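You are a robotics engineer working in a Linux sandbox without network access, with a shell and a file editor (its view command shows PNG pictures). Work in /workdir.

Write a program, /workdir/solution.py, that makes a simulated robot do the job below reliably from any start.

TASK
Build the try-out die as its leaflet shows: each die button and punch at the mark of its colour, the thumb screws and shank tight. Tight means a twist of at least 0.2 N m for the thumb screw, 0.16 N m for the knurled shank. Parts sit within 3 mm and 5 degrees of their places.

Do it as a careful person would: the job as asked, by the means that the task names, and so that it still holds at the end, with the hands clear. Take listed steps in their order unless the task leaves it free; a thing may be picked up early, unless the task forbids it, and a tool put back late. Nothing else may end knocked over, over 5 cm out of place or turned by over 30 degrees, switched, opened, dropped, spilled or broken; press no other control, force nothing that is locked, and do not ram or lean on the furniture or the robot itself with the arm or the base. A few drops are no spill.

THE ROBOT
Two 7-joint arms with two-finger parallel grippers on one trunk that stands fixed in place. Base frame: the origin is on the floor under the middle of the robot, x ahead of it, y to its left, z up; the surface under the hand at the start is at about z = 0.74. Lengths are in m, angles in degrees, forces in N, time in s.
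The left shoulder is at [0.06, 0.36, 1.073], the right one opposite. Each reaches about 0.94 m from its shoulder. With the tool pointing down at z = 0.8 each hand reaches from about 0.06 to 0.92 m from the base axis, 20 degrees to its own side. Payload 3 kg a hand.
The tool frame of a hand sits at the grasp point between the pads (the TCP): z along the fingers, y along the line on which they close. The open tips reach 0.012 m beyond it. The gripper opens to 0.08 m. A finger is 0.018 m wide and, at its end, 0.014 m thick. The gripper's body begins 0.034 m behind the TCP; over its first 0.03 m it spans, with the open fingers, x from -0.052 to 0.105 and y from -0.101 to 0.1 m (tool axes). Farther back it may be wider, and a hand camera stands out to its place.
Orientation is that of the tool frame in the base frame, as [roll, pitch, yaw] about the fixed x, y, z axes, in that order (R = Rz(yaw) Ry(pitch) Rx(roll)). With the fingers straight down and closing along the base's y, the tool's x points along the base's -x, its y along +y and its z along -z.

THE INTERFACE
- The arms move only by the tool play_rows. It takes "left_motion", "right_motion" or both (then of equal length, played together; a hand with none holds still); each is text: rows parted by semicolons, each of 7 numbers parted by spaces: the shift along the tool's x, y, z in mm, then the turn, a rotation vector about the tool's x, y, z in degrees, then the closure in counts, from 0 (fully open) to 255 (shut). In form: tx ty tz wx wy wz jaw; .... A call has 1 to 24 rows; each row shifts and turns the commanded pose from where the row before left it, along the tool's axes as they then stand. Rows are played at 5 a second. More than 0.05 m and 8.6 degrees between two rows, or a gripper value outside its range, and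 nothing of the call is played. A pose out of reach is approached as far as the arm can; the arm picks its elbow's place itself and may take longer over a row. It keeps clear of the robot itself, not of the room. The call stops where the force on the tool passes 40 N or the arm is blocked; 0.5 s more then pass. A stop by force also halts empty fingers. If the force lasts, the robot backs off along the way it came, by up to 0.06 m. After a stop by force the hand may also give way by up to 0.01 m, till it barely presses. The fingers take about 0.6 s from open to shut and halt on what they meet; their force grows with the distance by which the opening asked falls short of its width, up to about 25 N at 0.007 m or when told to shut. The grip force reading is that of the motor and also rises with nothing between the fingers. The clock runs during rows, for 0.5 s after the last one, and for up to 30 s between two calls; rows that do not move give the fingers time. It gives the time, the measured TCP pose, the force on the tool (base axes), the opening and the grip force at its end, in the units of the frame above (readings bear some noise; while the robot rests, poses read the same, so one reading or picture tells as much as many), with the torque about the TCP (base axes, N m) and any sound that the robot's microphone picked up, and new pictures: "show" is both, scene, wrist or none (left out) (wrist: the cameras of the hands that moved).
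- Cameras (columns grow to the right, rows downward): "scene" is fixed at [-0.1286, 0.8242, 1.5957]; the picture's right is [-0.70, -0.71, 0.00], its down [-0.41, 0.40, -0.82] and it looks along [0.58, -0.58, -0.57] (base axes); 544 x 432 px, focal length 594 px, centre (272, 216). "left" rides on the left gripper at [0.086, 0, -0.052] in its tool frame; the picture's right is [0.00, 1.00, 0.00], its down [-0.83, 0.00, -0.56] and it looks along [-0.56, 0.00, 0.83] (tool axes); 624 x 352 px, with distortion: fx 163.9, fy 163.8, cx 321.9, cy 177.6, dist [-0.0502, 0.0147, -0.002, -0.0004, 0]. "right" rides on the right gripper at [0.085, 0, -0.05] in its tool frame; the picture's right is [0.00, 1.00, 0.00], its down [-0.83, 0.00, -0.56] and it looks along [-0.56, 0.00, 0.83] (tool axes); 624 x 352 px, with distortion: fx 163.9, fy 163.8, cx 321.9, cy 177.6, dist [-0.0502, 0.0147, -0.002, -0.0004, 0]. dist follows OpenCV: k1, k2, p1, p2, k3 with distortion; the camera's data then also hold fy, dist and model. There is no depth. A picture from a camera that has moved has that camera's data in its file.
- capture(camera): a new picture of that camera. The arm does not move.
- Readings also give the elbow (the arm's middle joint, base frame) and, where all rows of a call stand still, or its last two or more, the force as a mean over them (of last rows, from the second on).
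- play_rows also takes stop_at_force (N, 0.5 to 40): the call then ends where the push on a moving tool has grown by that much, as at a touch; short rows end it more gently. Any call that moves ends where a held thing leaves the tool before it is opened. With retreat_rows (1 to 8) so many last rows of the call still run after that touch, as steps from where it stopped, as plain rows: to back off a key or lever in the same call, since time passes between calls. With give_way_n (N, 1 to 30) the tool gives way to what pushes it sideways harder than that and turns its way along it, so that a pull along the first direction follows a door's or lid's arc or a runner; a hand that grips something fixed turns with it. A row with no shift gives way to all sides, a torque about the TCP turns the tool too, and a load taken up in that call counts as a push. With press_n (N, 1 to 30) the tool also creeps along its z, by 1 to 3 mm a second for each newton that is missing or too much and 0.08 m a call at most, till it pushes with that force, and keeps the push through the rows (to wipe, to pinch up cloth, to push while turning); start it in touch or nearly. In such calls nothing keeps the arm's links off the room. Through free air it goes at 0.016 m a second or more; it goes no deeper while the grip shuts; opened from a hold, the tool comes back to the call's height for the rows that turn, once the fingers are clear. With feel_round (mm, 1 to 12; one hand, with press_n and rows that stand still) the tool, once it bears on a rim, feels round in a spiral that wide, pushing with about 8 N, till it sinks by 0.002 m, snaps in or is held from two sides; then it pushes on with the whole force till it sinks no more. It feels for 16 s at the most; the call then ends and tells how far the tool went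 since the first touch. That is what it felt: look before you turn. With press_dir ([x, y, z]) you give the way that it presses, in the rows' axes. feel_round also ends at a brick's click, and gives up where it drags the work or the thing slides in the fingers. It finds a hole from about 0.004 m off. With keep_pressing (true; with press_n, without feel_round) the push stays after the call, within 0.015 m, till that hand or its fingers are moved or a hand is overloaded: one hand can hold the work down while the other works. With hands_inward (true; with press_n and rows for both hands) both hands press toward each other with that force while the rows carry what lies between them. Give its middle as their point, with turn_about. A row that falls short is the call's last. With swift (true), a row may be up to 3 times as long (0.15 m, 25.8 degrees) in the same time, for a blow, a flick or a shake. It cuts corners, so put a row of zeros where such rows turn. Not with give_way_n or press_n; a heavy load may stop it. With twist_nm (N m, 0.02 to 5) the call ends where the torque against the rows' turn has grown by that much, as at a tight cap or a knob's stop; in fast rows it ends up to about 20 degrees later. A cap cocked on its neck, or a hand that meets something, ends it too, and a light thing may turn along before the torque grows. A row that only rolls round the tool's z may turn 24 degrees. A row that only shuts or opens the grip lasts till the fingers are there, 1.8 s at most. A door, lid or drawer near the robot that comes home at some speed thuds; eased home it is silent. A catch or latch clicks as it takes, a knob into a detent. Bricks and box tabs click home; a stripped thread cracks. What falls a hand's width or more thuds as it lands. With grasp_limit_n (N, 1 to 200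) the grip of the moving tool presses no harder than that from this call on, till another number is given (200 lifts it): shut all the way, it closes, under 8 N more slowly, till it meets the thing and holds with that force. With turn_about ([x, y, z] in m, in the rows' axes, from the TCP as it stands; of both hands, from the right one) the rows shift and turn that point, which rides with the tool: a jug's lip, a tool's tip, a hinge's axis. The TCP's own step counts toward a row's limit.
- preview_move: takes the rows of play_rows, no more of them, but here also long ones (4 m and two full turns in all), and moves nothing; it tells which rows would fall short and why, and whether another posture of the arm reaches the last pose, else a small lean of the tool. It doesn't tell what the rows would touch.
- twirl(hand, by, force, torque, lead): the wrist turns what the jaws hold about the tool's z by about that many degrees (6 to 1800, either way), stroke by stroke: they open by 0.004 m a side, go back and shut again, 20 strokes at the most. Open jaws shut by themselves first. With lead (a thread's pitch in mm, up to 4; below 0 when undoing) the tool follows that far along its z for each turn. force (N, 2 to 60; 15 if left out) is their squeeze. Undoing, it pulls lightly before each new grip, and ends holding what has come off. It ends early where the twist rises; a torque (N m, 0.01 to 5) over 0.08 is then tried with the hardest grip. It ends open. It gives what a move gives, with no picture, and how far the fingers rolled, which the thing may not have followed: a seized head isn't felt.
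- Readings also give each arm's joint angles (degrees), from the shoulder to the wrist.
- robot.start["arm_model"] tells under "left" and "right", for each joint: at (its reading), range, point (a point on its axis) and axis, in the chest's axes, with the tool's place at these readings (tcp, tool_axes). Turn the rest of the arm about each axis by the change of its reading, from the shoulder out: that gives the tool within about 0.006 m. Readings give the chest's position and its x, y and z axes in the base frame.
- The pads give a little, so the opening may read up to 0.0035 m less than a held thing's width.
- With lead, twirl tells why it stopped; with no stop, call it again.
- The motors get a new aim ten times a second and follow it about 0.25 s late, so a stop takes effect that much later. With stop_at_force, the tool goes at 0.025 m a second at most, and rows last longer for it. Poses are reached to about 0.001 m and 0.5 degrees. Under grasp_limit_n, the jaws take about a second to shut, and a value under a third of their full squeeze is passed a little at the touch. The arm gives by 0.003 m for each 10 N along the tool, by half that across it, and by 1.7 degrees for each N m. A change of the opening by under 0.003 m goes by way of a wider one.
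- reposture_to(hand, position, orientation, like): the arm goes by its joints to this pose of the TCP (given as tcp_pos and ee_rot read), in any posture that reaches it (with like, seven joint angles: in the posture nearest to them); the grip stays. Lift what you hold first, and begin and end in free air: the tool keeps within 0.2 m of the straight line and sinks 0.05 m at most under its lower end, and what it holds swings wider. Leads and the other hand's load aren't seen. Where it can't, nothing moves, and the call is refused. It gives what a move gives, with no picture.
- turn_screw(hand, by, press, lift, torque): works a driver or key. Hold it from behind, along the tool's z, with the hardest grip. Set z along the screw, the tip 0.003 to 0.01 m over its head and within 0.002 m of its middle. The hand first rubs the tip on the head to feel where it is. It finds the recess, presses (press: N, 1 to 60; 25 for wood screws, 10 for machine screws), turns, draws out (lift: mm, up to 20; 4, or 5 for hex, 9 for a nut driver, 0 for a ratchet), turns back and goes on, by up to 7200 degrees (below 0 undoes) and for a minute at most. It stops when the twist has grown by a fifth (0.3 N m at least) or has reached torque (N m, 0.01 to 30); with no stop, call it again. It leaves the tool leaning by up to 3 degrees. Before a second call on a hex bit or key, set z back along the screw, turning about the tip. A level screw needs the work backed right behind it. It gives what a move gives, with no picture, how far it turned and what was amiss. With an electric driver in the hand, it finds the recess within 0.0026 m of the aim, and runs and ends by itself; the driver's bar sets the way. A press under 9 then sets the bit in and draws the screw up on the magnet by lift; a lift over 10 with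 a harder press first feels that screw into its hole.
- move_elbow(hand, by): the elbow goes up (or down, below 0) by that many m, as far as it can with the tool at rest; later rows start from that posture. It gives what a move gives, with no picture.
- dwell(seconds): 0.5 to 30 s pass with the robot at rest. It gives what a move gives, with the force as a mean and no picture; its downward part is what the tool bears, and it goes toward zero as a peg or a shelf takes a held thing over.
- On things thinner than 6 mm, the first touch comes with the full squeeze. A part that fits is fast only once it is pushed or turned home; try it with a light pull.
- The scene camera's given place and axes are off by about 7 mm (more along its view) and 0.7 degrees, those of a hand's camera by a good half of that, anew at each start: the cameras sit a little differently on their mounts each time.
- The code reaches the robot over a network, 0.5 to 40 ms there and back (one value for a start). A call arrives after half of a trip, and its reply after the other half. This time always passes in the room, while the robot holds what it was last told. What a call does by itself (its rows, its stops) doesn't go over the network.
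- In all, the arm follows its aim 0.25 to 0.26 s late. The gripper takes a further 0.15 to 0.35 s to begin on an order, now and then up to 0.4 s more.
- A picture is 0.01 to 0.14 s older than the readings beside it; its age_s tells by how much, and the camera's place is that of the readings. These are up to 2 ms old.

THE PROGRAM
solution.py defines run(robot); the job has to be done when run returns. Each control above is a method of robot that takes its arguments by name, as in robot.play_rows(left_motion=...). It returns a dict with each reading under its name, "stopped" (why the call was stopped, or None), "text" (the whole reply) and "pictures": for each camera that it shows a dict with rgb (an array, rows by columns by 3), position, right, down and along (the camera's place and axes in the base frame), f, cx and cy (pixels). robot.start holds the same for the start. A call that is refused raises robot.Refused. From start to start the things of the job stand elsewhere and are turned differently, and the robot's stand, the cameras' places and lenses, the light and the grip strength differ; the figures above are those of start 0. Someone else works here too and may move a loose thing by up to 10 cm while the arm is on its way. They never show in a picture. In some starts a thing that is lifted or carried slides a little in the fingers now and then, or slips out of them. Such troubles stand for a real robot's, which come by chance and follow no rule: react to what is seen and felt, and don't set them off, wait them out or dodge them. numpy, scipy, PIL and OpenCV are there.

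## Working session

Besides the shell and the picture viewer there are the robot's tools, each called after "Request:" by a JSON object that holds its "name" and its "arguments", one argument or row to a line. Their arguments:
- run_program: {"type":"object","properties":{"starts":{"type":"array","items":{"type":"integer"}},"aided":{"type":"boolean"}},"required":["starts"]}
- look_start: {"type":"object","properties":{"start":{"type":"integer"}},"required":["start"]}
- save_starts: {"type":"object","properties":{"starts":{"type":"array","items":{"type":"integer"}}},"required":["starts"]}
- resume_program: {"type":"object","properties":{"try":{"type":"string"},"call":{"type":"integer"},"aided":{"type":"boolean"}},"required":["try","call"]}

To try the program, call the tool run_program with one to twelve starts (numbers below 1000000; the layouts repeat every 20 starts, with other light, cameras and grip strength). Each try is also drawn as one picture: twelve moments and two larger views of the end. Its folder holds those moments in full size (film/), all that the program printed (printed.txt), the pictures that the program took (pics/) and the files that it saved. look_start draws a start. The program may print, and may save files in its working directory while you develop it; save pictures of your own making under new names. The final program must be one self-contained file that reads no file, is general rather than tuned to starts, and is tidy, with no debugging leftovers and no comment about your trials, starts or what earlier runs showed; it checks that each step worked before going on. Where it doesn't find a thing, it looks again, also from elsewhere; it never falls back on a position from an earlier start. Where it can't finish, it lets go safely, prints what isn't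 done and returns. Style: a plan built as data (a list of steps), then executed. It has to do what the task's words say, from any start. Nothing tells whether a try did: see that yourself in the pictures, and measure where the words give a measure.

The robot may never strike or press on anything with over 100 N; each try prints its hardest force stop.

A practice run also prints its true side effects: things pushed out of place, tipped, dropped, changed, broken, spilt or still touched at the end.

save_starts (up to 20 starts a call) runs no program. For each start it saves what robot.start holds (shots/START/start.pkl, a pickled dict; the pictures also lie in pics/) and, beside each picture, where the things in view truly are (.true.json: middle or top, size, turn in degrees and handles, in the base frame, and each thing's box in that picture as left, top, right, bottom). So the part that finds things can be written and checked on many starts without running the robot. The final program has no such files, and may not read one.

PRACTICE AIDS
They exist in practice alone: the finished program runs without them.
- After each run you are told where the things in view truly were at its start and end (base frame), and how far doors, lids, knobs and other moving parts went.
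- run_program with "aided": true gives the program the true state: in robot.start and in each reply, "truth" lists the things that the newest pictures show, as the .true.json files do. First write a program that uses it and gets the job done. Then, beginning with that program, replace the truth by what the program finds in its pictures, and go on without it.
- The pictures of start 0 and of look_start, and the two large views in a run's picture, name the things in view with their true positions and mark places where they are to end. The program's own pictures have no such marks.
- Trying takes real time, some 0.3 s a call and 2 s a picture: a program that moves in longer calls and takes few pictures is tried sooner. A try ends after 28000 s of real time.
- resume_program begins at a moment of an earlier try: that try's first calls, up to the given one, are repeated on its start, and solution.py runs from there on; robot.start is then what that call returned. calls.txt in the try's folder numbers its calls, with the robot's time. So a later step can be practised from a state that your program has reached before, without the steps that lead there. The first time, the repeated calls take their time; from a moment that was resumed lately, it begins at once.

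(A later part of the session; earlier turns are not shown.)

```bash
cd /workdir; ls; wc -l src/*.py; cat /tmp/p1.txt | tail -60; tail -20 /tmp/tra.txt; cat /tmp/ps.txt | head -30; ps aux | head -20
```

```text
__pycache__
data
dev
pics
runs
shots
solution.py
src
start0
view
  263 src/10_geometry.py
   92 src/20_things.py
  259 src/30_vision.py
  111 src/40_arm.py
  143 src/50_scene.py
  293 src/60_planning.py
  354 src/70_job.py
  146 src/90_network.py
 1661 total
1 drags [-22.  39.] [614.3 -96.9 740. ] y-123.9 t0.0 1s
   bc T90 BLOCKED > BLOCKED > BLOCKED 4s | gp r8.8(7.5) L20/20 f12 0s
2 drags [-19.  72.] [ 648.8 -209.8  740. ] y-93.0 t0.0 1s
   gdb T90 r8.6(4.3) L30/60 f4 3s | bdb r3.0(1.4) L10/10 f4 8s | sdb r2.6(1.4) L10/10 f4 9s | bc r2.2(1.6) L0/0 f42 7s | ds r0.2(0.1) L0/0 f0 11s
3 drags [ 275.7 -598.3  740. ] y54.5 t0.0 1s
   gdb r3.8(2.8) L10/10 f4 12s | bdb r4.4(3.4) L10/10 f4 33s | sdb r4.8(3.6) L10/10 f4 28s | bc r4.4(2.2) L20/20 f42 13s | bc r4.6(1.5) L50/50 f6 10s | gp r7.3(5.1) L10/10 f0 1s | ds r1.8(1.4) L10/10 f0 16s | ds r3.0(1.3) L20/20 f0 16s | bp r3.4(2.8) L20/20 f8 11s | sp r3.6(2.7) L30/30 f8 6s | ts T90 r9.1(3.1) L15/90 f3 1s
4 drags [-19.  72.] [589.4 -99.7 740. ] y85.3 t0.0 1s
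   gdb r1.9(1.8) L0/0 f4 8s | bdb l4.5(0.7) L10/10 f1 5s | ds l2.1(0.3) L0/0 f4 side 29s
5 drags [-30.  52.] [ 580.8 -107.8  740. ] y-91.5 t0.0 3s
   gdb l1.9(1.8) L0/0 f4 8s | sdb l2.5(2.4) L0/0 f4 9s | ts T94 r7.3(1.8) L24/70 f0 2s
7 drags [  0. 135.] [597. -51. 740.] y-75.0 t0.0 1s
   bc BLOCKED > BLOCKED > BLOCKED 8s
8 drags [-75. 130.] [ 585.1 -111.9  740. ] y-267.2 t0.0 2s
   gdb r1.9(1.8) L0/0 f4 19s | bc l5.1(1.8) L10/10 f42 6s | sp T100 BLOCKED > l6.0(4.4) L10/90 f10 > BLOCKED 3s
9 drags [-19.  72.] [569.7 -25.3 740. ] y-95.1 t0.0 3s
   gdb l2.0(1.8) L0/0 f4 7s | bc T90 r2.6(2.0) L20/70 f6 7s | gp BLOCKED > BLOCKED > BLOCKED 1s | ds T90 BLOCKED > BLOCKED > BLOCKED 24s
10 drags [-12.  43.] [ 606.5 -173.7  740. ] y-238.6 t0.0 1s
   gdb r1.9(1.8) L0/0 f4 10s | sdb l4.9(0.7) L10/10 f1 10s | bc l8.9(2.1) L20/20 f42 4s
19908 0.204 82 94 94 84 63 81 94 89 92 82 72 end 91.3
35936 0.191 77 94 94 82 77 76 90 92 90 78 74 end 93.1
48491 0.158 82 95 95 85 85 87 93 93 93 79 76 end 94.2
USER       PID %CPU %MEM    VSZ   RSS TTY      STAT START   TIME COMMAND
USER       PID %CPU %MEM    VSZ   RSS TTY      STAT START   TIME COMMAND
root         1  0.3  0.3  65544 13408 ?        S<Ll 12:49   0:24 /process_api --firecracker-init --addr 0.0.0.0:2024 --max-ws-buffer-size 32768 --block-local-connections --log-vsock-port 5002 --control-vsock-port 5001 --listen-vsock-port 2024 --tcp-readiness-only --auth-required
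root         2  0.0  0.0      0     0 ?        S    12:49   0:00 [kthreadd]
root         3  0.0  0.0      0     0 ?        S    12:49   0:00 [pool_workqueue_release]
root         4  0.0  0.0      0     0 ?        I<   12:49   0:00 [kworker/R-rcu_gp]
root         5  0.0  0.0      0     0 ?        I<   12:49   0:00 [kworker/R-sync_wq]
root         6  0.0  0.0      0     0 ?        I<   12:49   0:00 [kworker/R-kvfree_rcu_reclaim]
root         7  0.0  0.0      0     0 ?        I<   12:49   0:00 [kworker/R-slub_flushwq]
root         8  0.0  0.0      0     0 ?        I<   12:49   0:00 [kworker/R-netns]
root        10  0.0  0.0      0     0 ?        I<   12:49   0:00 [kworker/0:0H-kblockd]
root        13  0.0  0.0      0     0 ?        I<   12:49   0:00 [kworker/R-mm_percpu_wq]
root        14  0.0  0.0      0     0 ?        S    12:49   0:00 [ksoftirqd/0]
root        15  0.0  0.0      0     0 ?        I    12:49   0:01 [rcu_preempt]
root        16  0.0  0.0      0     0 ?        S    12:49   0:00 [rcu_exp_par_gp_kthread_worker/0]
root        17  0.0  0.0      0     0 ?        S    12:49   0:00 [rcu_exp_gp_kthread_worker]
root        18  0.0  0.0      0     0 ?        S    12:49   0:00 [migration/0]
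root        19  0.0  0.0      0     0 ?        I<   12:49   0:00 [kworker/R-vmap_drain]
root        20  0.0  0.0      0     0 ?        I<   12:49   0:00 [kworker/R-vmap_drain_helpers]
root        21  0.0  0.0      0     0 ?        S    12:49   0:00 [cpuhp/0]
root        22  0.0  0.0      0     0 ?        S    12:49   0:00 [cpuhp/1]
```

```bash
cd /workdir; cat src/10_geometry.py src/20_things.py
```

```text
import base64
import collections
import dataclasses
import functools
import itertools
import zlib

import cv2
import numpy as np
from scipy import ndimage
from scipy.spatial.transform import Rotation

MM = 0.001
UP = np.array([0.0, 0.0, 1.0])
SIDE, END, BORE = range(3)


# ------------------------------------------------------------------ geometry

def frame(position=(0, 0, 0), axes=None):
    """A pose as a 4 x 4 matrix."""
    pose = np.eye(4)
    pose[:3, 3] = position
    if axes is not None:
        pose[:3, :3] = axes
    return pose


def turn(axis, degrees):
    """A pose that only turns, about "x", "y" or "z"."""
    i, j = {"x": (1, 2), "y": (2, 0), "z": (0, 1)}[axis]
    cos, sin = np.cos(np.radians(degrees)), np.sin(np.radians(degrees))
    pose = np.eye(4)
    pose[i, i], pose[i, j], pose[j, i], pose[j, j] = cos, -sin, sin, cos
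    return pose


def inverse(pose):
    return np.linalg.inv(pose)


def apply(pose, points):
    """The points as the pose carries them; with a stack of poses, one set of points for each."""
    shift = pose[:3, 3] if pose.ndim == 2 else pose[:, None, :3, 3]
    return np.asarray(points) @ np.swapaxes(pose[..., :3, :3], -1, -2) + shift


def shifted(pose, by):
    return frame(by) @ pose


def nudged(pose, step):
    """The pose shifted by step[:3] and turned in place by step[3:], both in base axes."""
    return frame(pose[:3, 3] + step[:3], cv2.Rodrigues(np.asarray(step[3:], float))[0] @ pose[:3, :3])


def step_between(start, end):
    """The step for which nudged(start, step) is end."""
    rotation = Rotation.from_matrix(end[:3, :3] @ start[:3, :3].T)
    return np.r_[end[:3, 3] - start[:3, 3], rotation.as_rotvec()]


def along_lines(knots, metres, degrees):
    """Poses on the straight lines from knot to knot, at most so far apart, and closer at both ends."""
    steps = [step_between(a, b) for a, b in zip(knots, knots[1:])]
    marks = np.cumsum([0] + [max(norm(step[:3]) / metres, np.degrees(norm(step[3:])) / degrees, 1e-6) for step in steps])
    strides = np.ones(int(np.ceil(marks[-1])))
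    if len(strides) > 1:
        strides = np.r_[0.4, strides[1:], 0.6, 0.2]
    stops = np.interp(np.cumsum(strides) / strides.sum() * marks[-1], marks, range(len(knots)))[:-1]
    return np.array([nudged(knots[int(at)], steps[int(at)] * (at % 1)) for at in stops] + [knots[-1]])


def norm(vectors):
    return np.sqrt(np.sum(np.square(vectors), axis=-1))


def unit(vectors):
    return vectors / np.maximum(norm(vectors), 1e-12)[..., None]


def heading(vector):
    return np.degrees(np.arctan2(vector[1], vector[0]))


def angle_between(a, b):
    return np.degrees(np.arccos(np.clip(unit(a) @ unit(b), -1, 1)))


def wrapped(degrees, period=360):
    return (degrees + period / 2) % period - period / 2


def spread(low, high, spacing):
    """The middles of the equal pieces, each about `spacing` long, into which a span is cut."""
    count = max(1, round((high - low) / spacing))
    return low + (np.arange(count) + 0.5) / count * (high - low)


def lattice(xs, ys, zs):
    return np.stack(np.meshgrid(xs, ys, zs, indexing="ij"), -1)


def line_samples(a, b, spacing):
    """Points inside a segment, each with its direction."""
    along = np.subtract(b, a)
    return [(*(a + unit(along) * run), *unit(along)) for run in spread(0, norm(along), spacing)]


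def circle_samples(x, y, z, radius):
    """Points on a level circle, each with its tangent."""
    a = np.arange(20) * np.pi / 10
    return np.c_[x + radius * np.cos(a), y + radius * np.sin(a), z + 0 * a, -np.sin(a), np.cos(a), 0 * a]


def box_distance(gaps):
    """The signed distance of a point that is this far outside each of a few crossed slabs."""
    return np.sqrt(sum(np.maximum(gap, 0) ** 2 for gap in gaps)) + np.minimum(functools.reduce(np.maximum, gaps), 0)


class Shape:
    """A rigid body of boxes and upright cylinders, with upright holes and flat marks. Given in mm.

    boxes and marks: (x0, x1, y0, y1, z0, z1); rounds and holes: (x, y, z0, z1, radius).
    """

    def __init__(self, boxes=(), rounds=(), holes=(), marks=(), spacing=3.0):
        self.boxes, self.marks = np.reshape(boxes, (-1, 3, 2)) * MM, np.reshape(marks, (-1, 3, 2)) * MM
        self.rounds, self.holes = np.reshape(rounds, (-1, 5)) * MM, np.reshape(holes, (-1, 5)) * MM
        self.spacing = spacing * MM
        edges = [circle_samples(x, y, z, r) for x, y, z0, z1, r in (*self.rounds, *self.holes) for z in (z0, z1)]
        for box in (*self.boxes, *self.marks):
            for a, b in itertools.combinations(sorted(set(itertools.product(*box))), 2):
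                if np.count_nonzero(np.subtract(a, b)) == 1:
                    edges.append(line_samples(a, b, self.spacing))
        self.edges = np.vstack(edges)
        corners = [corner for box in self.boxes for corner in itertools.product(*box)]
        self.hull = np.vstack([self.edges[:, :3], np.reshape(corners, (-1, 3))])
        self.low, self.high = self.hull.min(0), self.hull.max(0)
        self.middle, self.size = (self.low + self.high) / 2, self.high - self.low
        self.reach = norm(self.hull - self.middle).max()

    def skin(self):
        """Points spread evenly over the outside, the normal at each, and whether it is on a SIDE, END or BORE."""
        samples = []
        for box, axis, side in itertools.product(self.boxes, range(3), range(2)):
            spans = [[box[k, side]] if k == axis else spread(*box[k], self.spacing) for k in range(3)]
            samples += [(*point, *np.eye(3)[axis] * (2 * side - 1)) for point in itertools.product(*spans)]
        for x, y, z0, z1, radius in self.rounds:
            rings = [(radius, z, 1, 0) for z in spread(z0, z1, self.spacing)]
            rings += [(r, z, 0, up) for r in spread(0, radius, self.spacing) for z, up in ((z0, -1), (z1, 1))]
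            samples += [(x + r * np.cos(a), y + r * np.sin(a), z, out * np.cos(a), out * np.sin(a), up)
                        for r, z, out, up in rings for a in spread(0, 2 * np.pi, self.spacing / r) + z / MM]
        points, normals = np.hsplit(np.array(samples), 2)
        outside = self.distance(points + normals * MM / 10) > 0
        at_end = np.abs(points[:, 2] - self.middle[2]) > self.size[2] / 2 - MM / 10
        faces = np.select([self.distance(points) > MM / 10, at_end], [BORE, END], SIDE)
        return points[outside], normals[outside], faces[outside]

    def hit(self, eye, rays, grow=0.0):
        """At which multiple of each ray from the eye the body is first met (inf: never). Holes count as filled."""
        rays = np.ascontiguousarray(rays.T) + 1e-12

        def slab(axis, low, high):
            a, b = (low - grow - eye[axis]) / rays[axis], (high + grow - eye[axis]) / rays[axis]
            return np.minimum(a, b), np.maximum(a, b)

        def tube(x, y, radius):
            off, flat = eye[:2] - (x, y), rays[0] ** 2 + rays[1] ** 2
            nearest = -(off @ rays[:2]) / flat
            half = np.sqrt(np.maximum(nearest ** 2 - (off @ off - (radius + grow) ** 2) / flat, 0))
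            return nearest - half, nearest + half

        first = np.full(rays.shape[1], np.inf)
        for spans in itertools.chain(([slab(axis, *box[axis]) for axis in range(3)] for box in self.boxes),
                                     ([tube(x, y, r), slab(2, z0, z1)] for x, y, z0, z1, r in self.rounds)):
            enter = functools.reduce(np.maximum, [span[0] for span in spans])
            leave = functools.reduce(np.minimum, [span[1] for span in spans])
            first = np.where((enter < leave) & (leave > 0), np.minimum(first, enter), first)
        return first

    def distance(self, points, limit=np.inf):
        """The distance of each point from the body, below 0 inside, up to a limit."""
        points = np.ascontiguousarray(np.moveaxis(points, -1, 0))
        low, high = points.reshape(3, -1).min(1) - limit, points.reshape(3, -1).max(1) + limit

        def from_rounds(rounds):
            for x, y, z0, z1, r in rounds:
                if low[0] < x + r and x - r < high[0] and low[1] < y + r and y - r < high[1] and low[2] < z1:
                    yield box_distance([np.hypot(points[0] - x, points[1] - y) - r,
                                        np.maximum(z0 - points[2], points[2] - z1)])

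        boxes = [box_distance([np.maximum(a - along, along - b) for along, (a, b) in zip(points, box)])
                 for box in self.boxes[np.all((self.boxes[..., 1] > low) & (self.boxes[..., 0] < high), 1)]]
        nearest = functools.reduce(np.minimum, [*boxes, *from_rounds(self.rounds)], np.full(points.shape[1:], limit))
        for hole in from_rounds(self.holes + np.array([0, 0, -MM, 3 * MM, 0])):
            nearest = np.maximum(nearest, -hole)
        return nearest

    def outline(self, eye):
        """The edge points, with tangents, that an eye at this place can see."""
        samples = [self.edges]
        for x, y, z0, z1, radius in self.rounds:
            off = eye[:2] - (x, y)
            if norm(off) > 1.5 * radius:
                for side in (-1, 1):
                    a = np.arctan2(off[1], off[0]) + side * np.arccos(radius / norm(off))
                    foot = (x + radius * np.cos(a), y + radius * np.sin(a))
                    samples.append(line_samples((*foot, z0), (*foot, z1), self.spacing))
        samples = np.vstack(samples)
        return samples[self.hit(eye, samples[:, :3] - eye, -0.05 * MM) > 1]


class Body:
    """A kind of thing at a pose in the base frame."""

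    def __init__(self, kind, pose):
        self.kind, self.shape, self.pose = kind, kind.shape, pose

    @property
    def middle(self):
        return apply(self.pose, self.shape.middle)

    @property
    def hull(self):
        return apply(self.pose, self.shape.hull)

    @property
    def tilt(self):
        return angle_between(self.pose[:3, 2], UP)

    def hit(self, eye, rays, grow=0.0):
        """How far each ray of length 1 runs from the eye to the body (inf: it misses)."""
        first = np.full(len(rays), np.inf, np.float32)
        to_middle = (self.middle - eye).astype(rays.dtype)
        near = to_middle @ to_middle - (rays @ to_middle) ** 2 < (self.shape.reach + 2 * grow) ** 2
        if near.any():
            first[near] = self.shape.hit(apply(inverse(self.pose), eye), rays[near] @ self.pose[:3, :3], grow)
        return first

    def distance(self, points, limit=np.inf):
        return self.shape.distance(apply(inverse(self.pose), points), limit)

    def gaps(self, shape, poses, limit):
        """How far a shape stays from this body at each of these poses, up to a limit."""
        to_here = inverse(self.pose) @ poses
        to_there, gaps = inverse(to_here), np.full(len(poses), limit)
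        middles = apply(to_here, [shape.middle])[:, 0]
        near = self.shape.distance(middles) < shape.reach + limit
        near &= shape.distance(apply(to_there, [self.shape.middle])[:, 0]) < self.shape.reach + limit
        if near.any():
            close = np.all((self.shape.hull > middles[near].min(0) - shape.reach - limit)
                           & (self.shape.hull < middles[near].max(0) + shape.reach + limit), 1)
            if close.any():
                gaps[near] = shape.distance(apply(to_there[near], self.shape.hull[close]), limit).min(1)
            back = self.shape.distance(apply(to_here[near], shape.hull), limit).min(1)
            gaps[near] = np.minimum(gaps[near], back)
        return gaps

    def outline(self, eye):
        samples = self.shape.outline(apply(inverse(self.pose), eye))
        return apply(self.pose, samples[:, :3]), samples[:, 3:] @ self.pose[:3, :3].T


# ------------------------------------------------------------------ the things of the job

ROOM, SLATE, GREEN, BLUE, STEEL, DARK, ORANGE, GOLD, RED, BLACK, SILVER = range(11)


@dataclasses.dataclass(frozen=True, eq=False)
class Kind:
    """A kind of thing. A part stands on z = 0 the way up that it is fitted."""

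    name: str
    colour: int
    shape: Shape
    band: tuple = ()          # between which heights (mm) the fingers hold it
    ends_alike: bool = False  # it may be fitted either way up
    stands: bool = True       # it stands safely on a flat place

    @property
    def is_round(self):
        return not len(self.shape.boxes)


def button(name, colour, bore):
    shape = Shape(rounds=[(0, 0, 0, 20, 8)], holes=[(0, 0, 0, 20, bore)], spacing=2.5)
    return Kind(f"{name} die button", colour, shape, (0, 20), ends_alike=True)


def punch(name, colour, tip):
    shape = Shape(rounds=[(0, 0, 0, 14, tip), (0, 0, 14, 51, 5.5), (0, 0, 51, 59, 7.5)], spacing=2.5)
    return Kind(f"{name} punch", colour, shape, (51, 59), stands=False)


BUTTONS = button("gold", GOLD, 2.8), button("black", BLACK, 4), button("silver", SILVER, 5)
PUNCHES = punch("gold", GOLD, 2.5), punch("black", BLACK, 3.5), punch("silver", SILVER, 4.5)
COLLAR = Kind("brass collar", GOLD, Shape(rounds=[(0, 0, 0, 16, 12)], holes=[(0, 0, 0, 16, 7)]), (0, 16), True)
SPRING = Kind("die spring", RED, Shape(rounds=[(0, 0, 0, 30, 10.8)], holes=[(0, 0, 0, 30, 7)]), (0, 30), True)
SCREW = Kind("thumb screw", SILVER, Shape(rounds=[(0, 0, 0, 24, 3), (0, 0, 24, 32, 6.5), (0, 0, 32, 42, 12.5)],
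                                          spacing=2.5), (32, 42), stands=False)
SHANK = Kind("knurled shank", BLACK, Shape(rounds=[(0, 0, 0, 40, 12.5)], holes=[(0, 0, 0, 12, 5)]), (0, 40))

STATIONS, POSTS, SCREW_HOLES = (-25, 0, 25), (-76, 76), (-48, 48)
SHOE = Kind("die shoe", BLUE, Shape(
    boxes=[(-100, 100, -40, 40, 0, 22)], rounds=[(x, 0, 22, 103, 6) for x in POSTS],
    holes=[(x, 0, 14, 22, 8.9) for x in STATIONS], marks=[(x - 6, x + 6, -33, -27, 22, 22) for x in STATIONS],
    spacing=5))
GUIDE_PLATE = Kind("guide plate", STEEL, Shape(
    boxes=[(-90, 90, -20, 20, 0, 10)], holes=[(x, 0, 0, 10, r) for x, r in zip(POSTS + STATIONS, (7, 7, 3.9, 4.9, 5.9))],
    marks=[(x - 6, x + 6, -18, -12, 10, 10) for x in STATIONS[:2]], spacing=5), (0, 10))
PUNCH_PLATE = Kind("punch plate", DARK, Shape(
    boxes=[(-90, 90, -20, 20, 0, 12)],
    holes=[(x, 0, 0, 12, 7) for x in POSTS + STATIONS] + [(x, 0, 0, 12, 4.3) for x in SCREW_HOLES], spacing=5), (0, 12))
TOP_PLATE = Kind("top plate", ORANGE, Shape(
    boxes=[(-62, 62, -20, 20, 0, 16)], rounds=[(0, 0, 16, 26, 4)],
    holes=[(x, 0, 0, 9, 9) for x in STATIONS] + [(x, 0, 0, 16, 4.1) for x in SCREW_HOLES], spacing=5), (0, 16))
PARTS = (GUIDE_PLATE, PUNCH_PLATE, TOP_PLATE, *BUTTONS, *PUNCHES, COLLAR, COLLAR, SPRING, SPRING, SCREW, SCREW, SHANK)

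BENCH_Z = 0.74
BENCH = Kind("bench", SLATE, Shape(boxes=[(-216, 216, -636, 636, -30, 0)], spacing=25))
BENCH_IN_VIEW = Kind("bench", SLATE, Shape(
    boxes=[(-216, 10, -636, 636, -1, 0), (10, 216, -636, -400, -1, 0), (10, 216, 400, 636, -1, 0)], spacing=20))
WALLS = Kind("walls and shelf", ROOM, Shape(
    boxes=[(219, 400, -800, 900, -300, 900), (-800, 400, -800, -639, -300, 900), (110, 219, -380, 290, 310, 480)],
    spacing=200))
UNSEEN = Kind("what has not been looked at", ROOM, Shape(
    boxes=[(-216, 216, -636, 636, 0, 115), (-800, 400, -800, -620, -300, 900)], spacing=200))
LEAFLET_STAND = Kind("leaflet", ROOM, Shape(boxes=[(0, 190, -210, 210, 0, 297)], spacing=10))
LEAFLET_ON_BENCH = frame((0.0125, 0, 0)) @ turn("y", 28)
TRAY = Kind("parts tray", GREEN, Shape(
    boxes=[(-100, 100, -120, 120, 0, 12), (63, 87, -35, 115, 47, 65), (63, 87, -35, -27, 12, 47),
           (63, 87, 107, 115, 12, 47), (-40, 40, -102, -78, 12, 38)],
    rounds=[(x, y, 12, 18, 3) for x, y in ((0, 95), (0, 36), (0, -26), (-72, -93), (-72, -45), (-72, 50), (-72, 95))],
    holes=[(75, y, 47, 65, 6.6) for y in (-10, 40, 90)] + [(x, -90, 13, 38, 3.9) for x in (-24, 24)], spacing=7))
TRAY_TOPS = (0, -90, 38), (75, 15, 65), (75, 65, 65)
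HOLDERS = ([(75, y, 14) for y in (-10, 40, 90)], 51), ([(x, -90, 14) for x in (-24, 24)], 24)
SHOE_DRAG_RADIUS = 0.1
BOARD = Kind("plate board", GREEN, Shape(
    boxes=[(-100, 100, -100, 100, 0, 12), (-95, 95, -40, -30, 12, 22), (-95, 95, 30, 40, 12, 22)], spacing=7))

DOWN = turn("y", 180)
OPEN = 80 * MM
PALM = Kind("hand", ROOM, Shape(
    boxes=[(-23, 23, -103, 103, -60, -34), (-32, 32, -103, 103, -100, -60), (-52, -23, -17, 17, -83, -46),
           (72, 110, -14, 14, -84, -49), (30, 80, -8, 8, -100, -66)], rounds=[(0, 0, -270, -100, 48)], spacing=12))


@functools.lru_cache(maxsize=None)
def fingers(opening_mm):
    half = opening_mm / 2
    return Kind("fingers", ROOM, Shape(
        boxes=[(-9, 9, half, half + 14, -7, 12), (-11, 11, half + 6, half + 25, -34, -7),
               (-9, 9, -half - 14, -half, -7, 12), (-11, 11, -half - 25, -half - 6, -34, -7)], spacing=5))
```

```bash
cd /workdir; cat src/30_vision.py src/40_arm.py
```

```text
# ------------------------------------------------------------------ pictures

@functools.cache
def network():
    """The layers of a small convolutional network that tells what each pixel shows: weights and biases."""
    values = np.sinh(np.frombuffer(zlib.decompress(base64.b64decode(NETWORK)), np.int8) / 20) / 10
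    layers = []
    for shape in [(3, 3, 3, 16)] + [(3, 3, 16, 16)] * 6 + [(16, 13)]:
        weights, biases, values = np.split(values.astype(np.float32), [np.prod(shape), np.prod(shape) + shape[-1]])
        layers.append((weights.reshape(shape), biases))
    return layers


def recognise(rgb):
    """For each pixel of a picture: how likely each colour is, and how likely each face of a round part."""
    def convolve(image, layer):
        (weights, biases), (rows, columns) = network()[layer], image.shape[:2]
        padded = np.pad(image, ((1, 1), (1, 1), (0, 0)))
        return np.maximum(sum(padded[i:i + rows, j:j + columns] @ weights[i, j] for i, j in np.ndindex(3, 3)) + biases, 0)

    def level(image, depth):
        fine = convolve(image, min(1 + depth, 3))
        if depth == 4:
            return fine
        coarse = level(cv2.resize(fine, None, fx=0.5, fy=0.5), depth + 1)
        return convolve(fine + cv2.resize(coarse, fine.shape[1::-1], interpolation=cv2.INTER_NEAREST), max(6 - depth, 4))

    shades = np.log((rgb + 10) / 100) @ np.array([[1 / 3, 4, 0], [1 / 3, -4, -4], [1 / 3, 0, 4]], np.float32)
    weights, biases = network()[-1]
    odds = np.exp(np.clip(weights.T @ level(convolve(shades, 0), 0).reshape(-1, 16).T + biases[:, None], -60, 60))
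    end, bore = odds[-2:] / (1 + odds[-2:])
    return (odds[:-2] / odds[:-2].sum(0)).astype(np.float16), np.array([1 - end, end * (1 - bore), bore], np.float16)


class Camera:
    """A hand camera: its lens, and where it sits on the tool."""

    def __init__(self, picture, tool):
        self.focal, self.centre = np.array([picture["f"], picture["fy"]]), np.array([picture["cx"], picture["cy"]])
        self.distortion = np.array(picture["dist"], float)
        axes = Rotation.from_matrix(np.transpose([picture[key] for key in ("right", "down", "along")])).as_matrix()
        self.mount = inverse(tool) @ frame(picture["position"], axes)
        self.rows, self.columns = picture["rgb"].shape[:2]
        pixels = np.indices((self.rows, self.columns))[::-1].reshape(2, -1).T
        flat = cv2.undistortPoints(((pixels - self.centre) / self.focal)[:, None], np.eye(3), self.distortion)[:, 0]
        self.rays = unit(np.c_[flat, np.ones(len(flat))]).astype(np.float32)

    def project(self, points):
        """The pixel (column, row) of each point in the camera's frame."""
        depth = np.maximum(points[..., 2], MM)
        x, y = np.clip(points[..., 0] / depth, -3, 3), np.clip(points[..., 1] / depth, -3, 3)
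        k1, k2, p1, p2, k3 = self.distortion
        r2 = x * x + y * y
        radial = 1 + r2 * (k1 + r2 * (k2 + r2 * k3)) + 2 * p1 * y + 2 * p2 * x
        return np.stack([x * radial + p2 * r2, y * radial + p1 * r2], -1) * self.focal + self.centre


class View:
    """One picture of a hand camera. Its colours are balanced on the white body of the hand."""

    def __init__(self, picture, camera, tool, opening):
        self.camera, self.tool = camera, tool
        self.fingers = Body(fingers(round(opening / MM)), tool)
        rgb = picture["rgb"].astype(np.float32)
        white = np.median(rgb[-14:, camera.columns // 3:-camera.columns // 3] + 1, axis=(0, 1))
        rgb *= 120 / np.median(rgb + 1) * white.mean() / white
        self.light = (rgb / 120) ** 2.2
        self.colours, self.faces = recognise(rgb)

    @property
    def pose(self):
        return self.tool @ self.camera.mount

    @property
    def eye(self):
        return self.pose[:3, 3]

    def project(self, points):
        return self.camera.project(apply(inverse(self.pose), points))

    def frames(self, pixels):
        """Which of these pixels lie inside the picture."""
        columns, rows = pixels[..., 0], pixels[..., 1]
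        return (columns > 20) & (columns < self.camera.columns - 20) & (rows > 3) & (rows < self.camera.rows - 3)

    def behind_hand(self, rays):
        """How far each ray runs till it meets the camera's own hand (inf: it passes)."""
        return np.where(rays @ self.tool[:3, 2] < 0.33, 0, self.fingers.hit(self.eye, rays, 1.5 * MM))

    def light_at(self, pixels):
        return cv2.remap(self.light, pixels.astype(np.float32), None, cv2.INTER_CUBIC)


class Backdrop:
    """A view with the known bodies drawn into it: whatever differs from them is something new in front."""

    def __init__(self, view, bodies):
        self.view, self.eye = view, view.eye
        self.rays = view.camera.rays @ view.pose[:3, :3].T.astype(np.float32)
        self.depth = view.behind_hand(self.rays)
        self.colour = np.full(len(self.rays), ROOM, np.uint8)
        self.votes = {}
        for body in bodies:
            self.add(body)

    def add(self, body):
        depth = body.hit(self.eye, self.rays, MM if body.kind.is_round else 0)
        nearer = depth < self.depth
        self.depth[nearer], self.colour[nearer] = depth[nearer], body.kind.colour
        self.votes = {}

    def evidence(self, points, colour, faces=None):
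        """For each point: whether it is in sight, and how its pixel speaks for (1) or against (-1) that colour."""
        view = self.view
        if colour not in self.votes:
            wanted, known = view.colours[colour].astype(np.float32), np.take_along_axis(view.colours, self.colour[None], 0)
            self.votes = {colour: np.where(self.colour == colour, 0.3 * wanted, 1.3 * wanted - 0.7 * known[0]) - 0.3}
        pixels = view.project(points)
        seen = view.frames(pixels)
        index = np.rint(pixels).astype(int) @ (1, view.camera.columns) * seen
        seen &= norm(points - self.eye) < self.depth[index] + 2 * MM
        votes = self.votes[colour][index] * seen
        if faces is not None:
            votes = np.minimum(votes, votes * (0.3 + 0.7 * view.faces[faces, index]))
        return seen & (self.colour[index] != colour), votes


# ------------------------------------------------------------------ fitting shapes to pictures

def freedom(x=0.0, y=0.0, z=0.0, roll=0.0, pitch=0.0, yaw=0.0, axes=np.eye(3)):
    """The steps by which a pose may be off: mm along and degrees about the given axes, one to a row."""
    return np.r_[x * MM, y * MM, z * MM, np.radians([roll, pitch, yaw])][:, None] * np.kron(np.eye(2), axes.T)


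MOUNT_FREEDOM = freedom(4, 4, 10, 0.7, 0.7, 0.7)


def match_edges(view, body, others, span):
    """The body's edge points in a view, their normals, how far along them an edge is seen, and how clearly."""
    eye = view.eye
    points, tangents = body.outline(eye)
    rays, ranges = unit(points - eye), norm(points - eye)
    seen = view.frames(view.project(points)) & (view.behind_hand(rays) > ranges)
    for other in others:
        if other is not body and seen.any():
            seen &= other.hit(eye, rays) > ranges - 2 * MM
    if not seen.any():
        return np.zeros((0, 3)), np.zeros((0, 2)), np.zeros(0), np.zeros(0)
    points, pixels = points[seen], view.project(points[seen])
    normals = unit(view.project(points + tangents[seen] * MM / 10) - pixels)[:, ::-1] * (-1, 1)
    offsets = np.arange(-span - 1, span + 1.1, 0.5)
    light = view.light_at(pixels[:, None] + offsets[:, None] * normals[:, None])
    slope = norm(light[:, 2:] - light[:, :-2])
    before, here, after = slope[:, :-2], slope[:, 1:-1], slope[:, 2:]
    contrast = here / (norm(light[:, 2:-2]) + 0.15) * ((here > before) & (here >= after))
    best = np.arange(len(points)), np.argmax(contrast * np.exp(-(offsets[2:-2] / span) ** 2), 1)
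    shift = 0.25 * (before - after)[best] / np.minimum((before - 2 * here + after)[best], -1e-9)
    clarity = contrast[best] ** 2 / (contrast[best] ** 2 + 0.08 ** 2)
    return points, normals, offsets[2:-2][best[1]] + np.clip(shift, -0.25, 0.25), clarity


def align(groups, views, others, spans, cameras=()):
    """Moves each group of bodies, and the mounts of the given cameras, till the edges lie on those in the views.

    groups: pairs of (bodies that move as one, their freedom). spans: how many pixels are searched in each round.
    """
    freedoms = [free for _, free in groups] + [MOUNT_FREEDOM] * len(cameras)
    others = [*others, *(body for bodies, _ in groups for body in bodies)]
    total = np.zeros(6 * len(freedoms))
    for span in spans:
        normal, pull = np.eye(len(total)), -total
        for view, (index, (bodies, free)) in itertools.product(views, enumerate(groups)):
            for body in bodies:
                points, normals, offsets, clarity = match_edges(view, body, others, span)
                moved = view.project(points[:, None] + np.eye(3) * 1e-5) - view.project(points)[:, None]
                slope = np.einsum("nij,nj->ni", moved, normals) / 1e-5
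                effect = np.zeros((len(points), len(freedoms), 6))
                effect[:, index] = np.c_[slope, np.cross(points - bodies[0].middle, slope)] @ free.T
                if view.camera in cameras:
                    slope, local = slope @ view.pose[:3, :3], apply(inverse(view.pose), points)
                    column = len(groups) + cameras.index(view.camera)
                    effect[:, column] = -np.c_[slope, np.cross(local, slope)] @ MOUNT_FREEDOM.T
                effect = effect.reshape(len(points), len(total))
                weight = clarity / (1 + (offsets / (0.3 * span)) ** 2) / max(span / 1.5, 1) ** 2
                normal, pull = normal + effect.T @ (effect * weight[:, None]), pull + effect.T @ (weight * offsets)
        change = np.linalg.solve(normal, pull)
        total += change
        steps = [part @ free for part, free in zip(change.reshape(-1, 6), freedoms)]
        for (bodies, _), step in zip(groups, steps):
            motion = nudged(frame(bodies[0].middle), step) @ frame(-bodies[0].middle)
            for body in bodies:
                body.pose = motion @ body.pose
        for camera, step in zip(cameras, steps[len(groups):]):
            camera.mount = camera.mount @ nudged(np.eye(4), step)


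def coverage(kind, poses, backdrops, place):
    """For each pose near a place: the area that looks like the kind less the area that does not, and the area in sight."""
    every = 1 + len(kind.shape.skin[0]) // 700
    points, normals, faces = (samples[::every] for samples in kind.shape.skin)
    points, normals = apply(poses, points), normals @ np.swapaxes(poses[:, :3, :3], 1, 2)
    score, whole = 0, 0
    for backdrop in backdrops:
        to_eye = backdrop.eye - points
        area = np.maximum(np.einsum("psk,psk->ps", to_eye, normals), 0) / norm(to_eye) ** 3
        seen, votes = backdrop.evidence(points, kind.colour, faces if kind.is_round else None)
        score, whole = score + np.sum(area * votes, 1), whole + np.sum(area * seen, 1)
    patch = every * kind.shape.spacing ** 2 / sum(norm(backdrop.eye - place) ** -2 for backdrop in backdrops)
    return score * patch, whole * patch


def likeness(body, backdrops):
    """How well the views bear out a body: 1 if it is plainly there, -1 if it is plainly not, 0 if it is hidden."""
    score, whole = coverage(body.kind, body.pose[None], backdrops, body.middle)
    return score[0] / (whole[0] + 15 * MM ** 2)


def sightings(colour, backdrops, grid, blur):
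    """The places of a grid where the views agree on something new of that colour, the plainest first."""
    votes, voters = 0, 0.3
    for backdrop in backdrops:
        seen, value = backdrop.evidence(grid, colour)
        weight = np.minimum(0.25 / norm(grid - backdrop.eye), 1) ** 2
        votes, voters = votes + weight * value, voters + weight * seen
    share = ndimage.gaussian_filter(np.maximum(votes / voters, 0), blur)
    peaks = (share == ndimage.maximum_filter(share, np.round(4 * np.array(blur) + 1).astype(int))) & (share > 0.08)
    return grid[peaks][np.argsort(-share[peaks])]


def best_pose(kind, seeds, free, backdrops, support, rounds=12):
    """Improves the likeliest of these poses by random trials. Gives the best one, with its score."""
    shape, dice, place = kind.shape, np.random.default_rng(0), apply(seeds[0], kind.shape.middle)

    def rate(poses):
        score = coverage(kind, poses, backdrops, place)[0]
        if support:
            points = apply(poses, shape.hull[::3])
            gap = np.min([body.distance(points, 20 * MM) for body in support], axis=(0, 2))
            score -= np.maximum(np.abs(gap) - MM, 0) * shape.reach
        return score

    scores = rate(seeds)
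    order = np.argsort(-scores)[:6]
    poses, scores = seeds[order], scores[order]
    for size in np.geomspace(1, 0.08, rounds):
        steps = dice.normal(size=(len(poses) * 12, 6)) @ free * size
        tried = np.repeat(poses, 12, 0)
        middles = apply(tried, [shape.middle])[:, 0] + steps[:, :3]
        tried[:, :3, :3] = Rotation.from_rotvec(steps[:, 3:]).as_matrix() @ tried[:, :3, :3]
        tried[:, :3, 3] = middles - tried[:, :3, :3] @ shape.middle
        rated = rate(tried).reshape(-1, 12)
        better = rated.max(1) > scores
        poses[better] = tried.reshape(-1, 12, 4, 4)[better, rated.argmax(1)[better]]
        scores = np.maximum(scores, rated.max(1))
        if size < 0.5:
            poses[scores.argmin()], scores[scores.argmin()] = poses[scores.argmax()], scores.max()
    return poses[scores.argmax()], scores.max()


# ------------------------------------------------------------------ the arms

class Trouble(Exception):
    """Something did not go as it should; the step may be tried again."""


class Linkage:
    """The joints of one arm."""

    def __init__(self, model, chest):
        self.zero = np.array(model["at"])
        self.low, self.high = np.transpose(model["range"])
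        self.pivots = apply(chest, model["point"])
        self.axes = unit(np.array(model["axis"])) @ chest[:3, :3].T
        self.tool = chest @ frame(model["tcp"], Rotation.from_matrix(np.transpose(model["tool_axes"])).as_matrix())
        self.shoulder = self.pivots[0]

    def forward(self, joints):
        """For each row of joint angles: the tool's pose, and the pivots and axes of the joints."""
        motion, pivots, axes = np.tile(np.eye(4), (len(joints), 1, 1)), [], []
        for pivot, axis, angles in zip(self.pivots, self.axes, np.radians(joints - self.zero).T):
            pivots.append(motion[:, :3, :3] @ pivot + motion[:, :3, 3])
            axes.append(motion[:, :3, :3] @ axis)
            motion[:, :3, :3] = motion[:, :3, :3] @ Rotation.from_rotvec(np.outer(angles, axis)).as_matrix()
            motion[:, :3, 3] = pivots[-1] - motion[:, :3, :3] @ pivot
        return motion @ self.tool, np.stack(pivots, 1), np.stack(axes, 1)

    def solve(self, poses):
        """For each tool pose: joint angles with the elbow up, and by how many degrees they are within limits."""
        poses = np.array(poses)
        joints = np.tile(self.zero, (len(poses), 1))
        for round_ in range(28):
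            now, pivots, axes = self.forward(joints)
            along = now[:, :3, 2]
            twist = np.arctan2(np.sum(now[:, :3, 1] * poses[:, :3, 0] - now[:, :3, 0] * poses[:, :3, 1], 1),
                               np.sum(now[:, :3, :2] * poses[:, :3, :2], (1, 2)))
            error = np.c_[4 * (poses - now)[:, :3, 3], np.cross(along, poses[:, :3, 2]) + along * twist[:, None]]
            effect = np.concatenate([4 * np.cross(axes, now[:, None, :3, 3] - pivots), axes], 2)
            ease = np.radians(-joints) * [0, 0, 0.5, 0, 0.1, 0, 0] * (round_ < 20)
            ease[:, 6] = twist * np.sum(along * axes[:, 6], 1)
            error -= np.einsum("njk,nj->nk", effect, ease)
            push = np.linalg.solve(effect.transpose(0, 2, 1) @ effect + 0.004 * np.eye(6), error[..., None])
            step = (effect @ push)[..., 0]
            joints = joints + np.degrees(ease + step / np.maximum(1, norm(step) / 0.35)[:, None])
        middle = (self.low + self.high) / 2
        joints = middle + wrapped(joints - middle)
        slack = np.minimum(np.minimum(joints - self.low, self.high - joints).min(1), np.abs(joints[:, 3]) - 38)
        return joints, np.where(norm(error) < 0.01, slack, -90)


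class Arm:
    """One arm: what it last read, what it holds, and its moves."""

    def __init__(self, robot, name):
        start = robot.start
        self.robot, self.name = robot, name
        self.linkage = Linkage(start["arm_model"][name], frame(start["chest position"], np.transpose(start["chest axes"])))
        self.rest = frame(self.linkage.shoulder * (1, 1.1, 1) + (0.3, 0, 0)) @ DOWN
        self.read(start)
        self.opening = OPEN
        self.load = None  # the body in the fingers, with its pose in the tool's frame
        self.camera = Camera(start["pictures"][name], self.pose)
        self.first_view = View(start["pictures"][name], self.camera, self.pose, self.width)

    def read(self, reply):
        def reading(key):
            return np.array(reply[f"{self.name}_{key}"])

        self.pose = frame(reading("tcp_pos"), Rotation.from_euler("xyz", reading("ee_rot"), degrees=True).as_matrix())
        self.width, self.joints, self.stopped = float(reading("grip_width")), reading("joint angles"), reply["stopped"]
        return reply

    def distance(self, points):
        return norm((points - self.linkage.shoulder)[..., :2])

    def play(self, poses, **options):
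        """Goes through these poses, one to a row, till a call is stopped."""
        jaw = round(255 * (1 - self.opening / OPEN))
        steps = [step_between(np.eye(4), inverse(a) @ b) for a, b in zip([self.pose, *poses], poses)]
        rows = [" ".join(f"{value:.3f}" for value in (*step[:3] / MM, *np.degrees(step[3:]))) + f" {jaw}" for step in steps]
        for first in range(0, len(rows), 24):
            self.read(self.robot.play_rows(**{f"{self.name}_motion": ";".join(rows[first:first + 24])}, **options))
            if self.load and self.width < 4 * MM:
                raise Trouble(f"the {self.load.kind.name} slipped out of the fingers")
            if self.stopped:
                return

    def move(self, *targets, pace=0.03, **options):
        """Goes along straight lines through these poses, by at most `pace` metres in a row."""
        self.play(along_lines([self.pose, *targets], pace, 8), **options)

    def settle(self, target):
        """Goes to a pose close by, and takes up what the joints have left over."""
        for _ in range(4):
            error = step_between(self.pose, target)
            if norm(error[:3]) < 0.35 * MM and np.degrees(norm(error[3:])) < 0.25:
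                return
            self.move(target, pace=5 * MM, stop_at_force=10)
            if self.stopped:
                return

    def grip(self, opening):
        if opening != self.opening:
            self.opening = opening
            self.play([self.pose])

    def look(self):
        self.read(self.robot.dwell(seconds=0.5))
        return View(self.robot.capture(camera=self.name)["pictures"][self.name], self.camera, self.pose, self.width)
```

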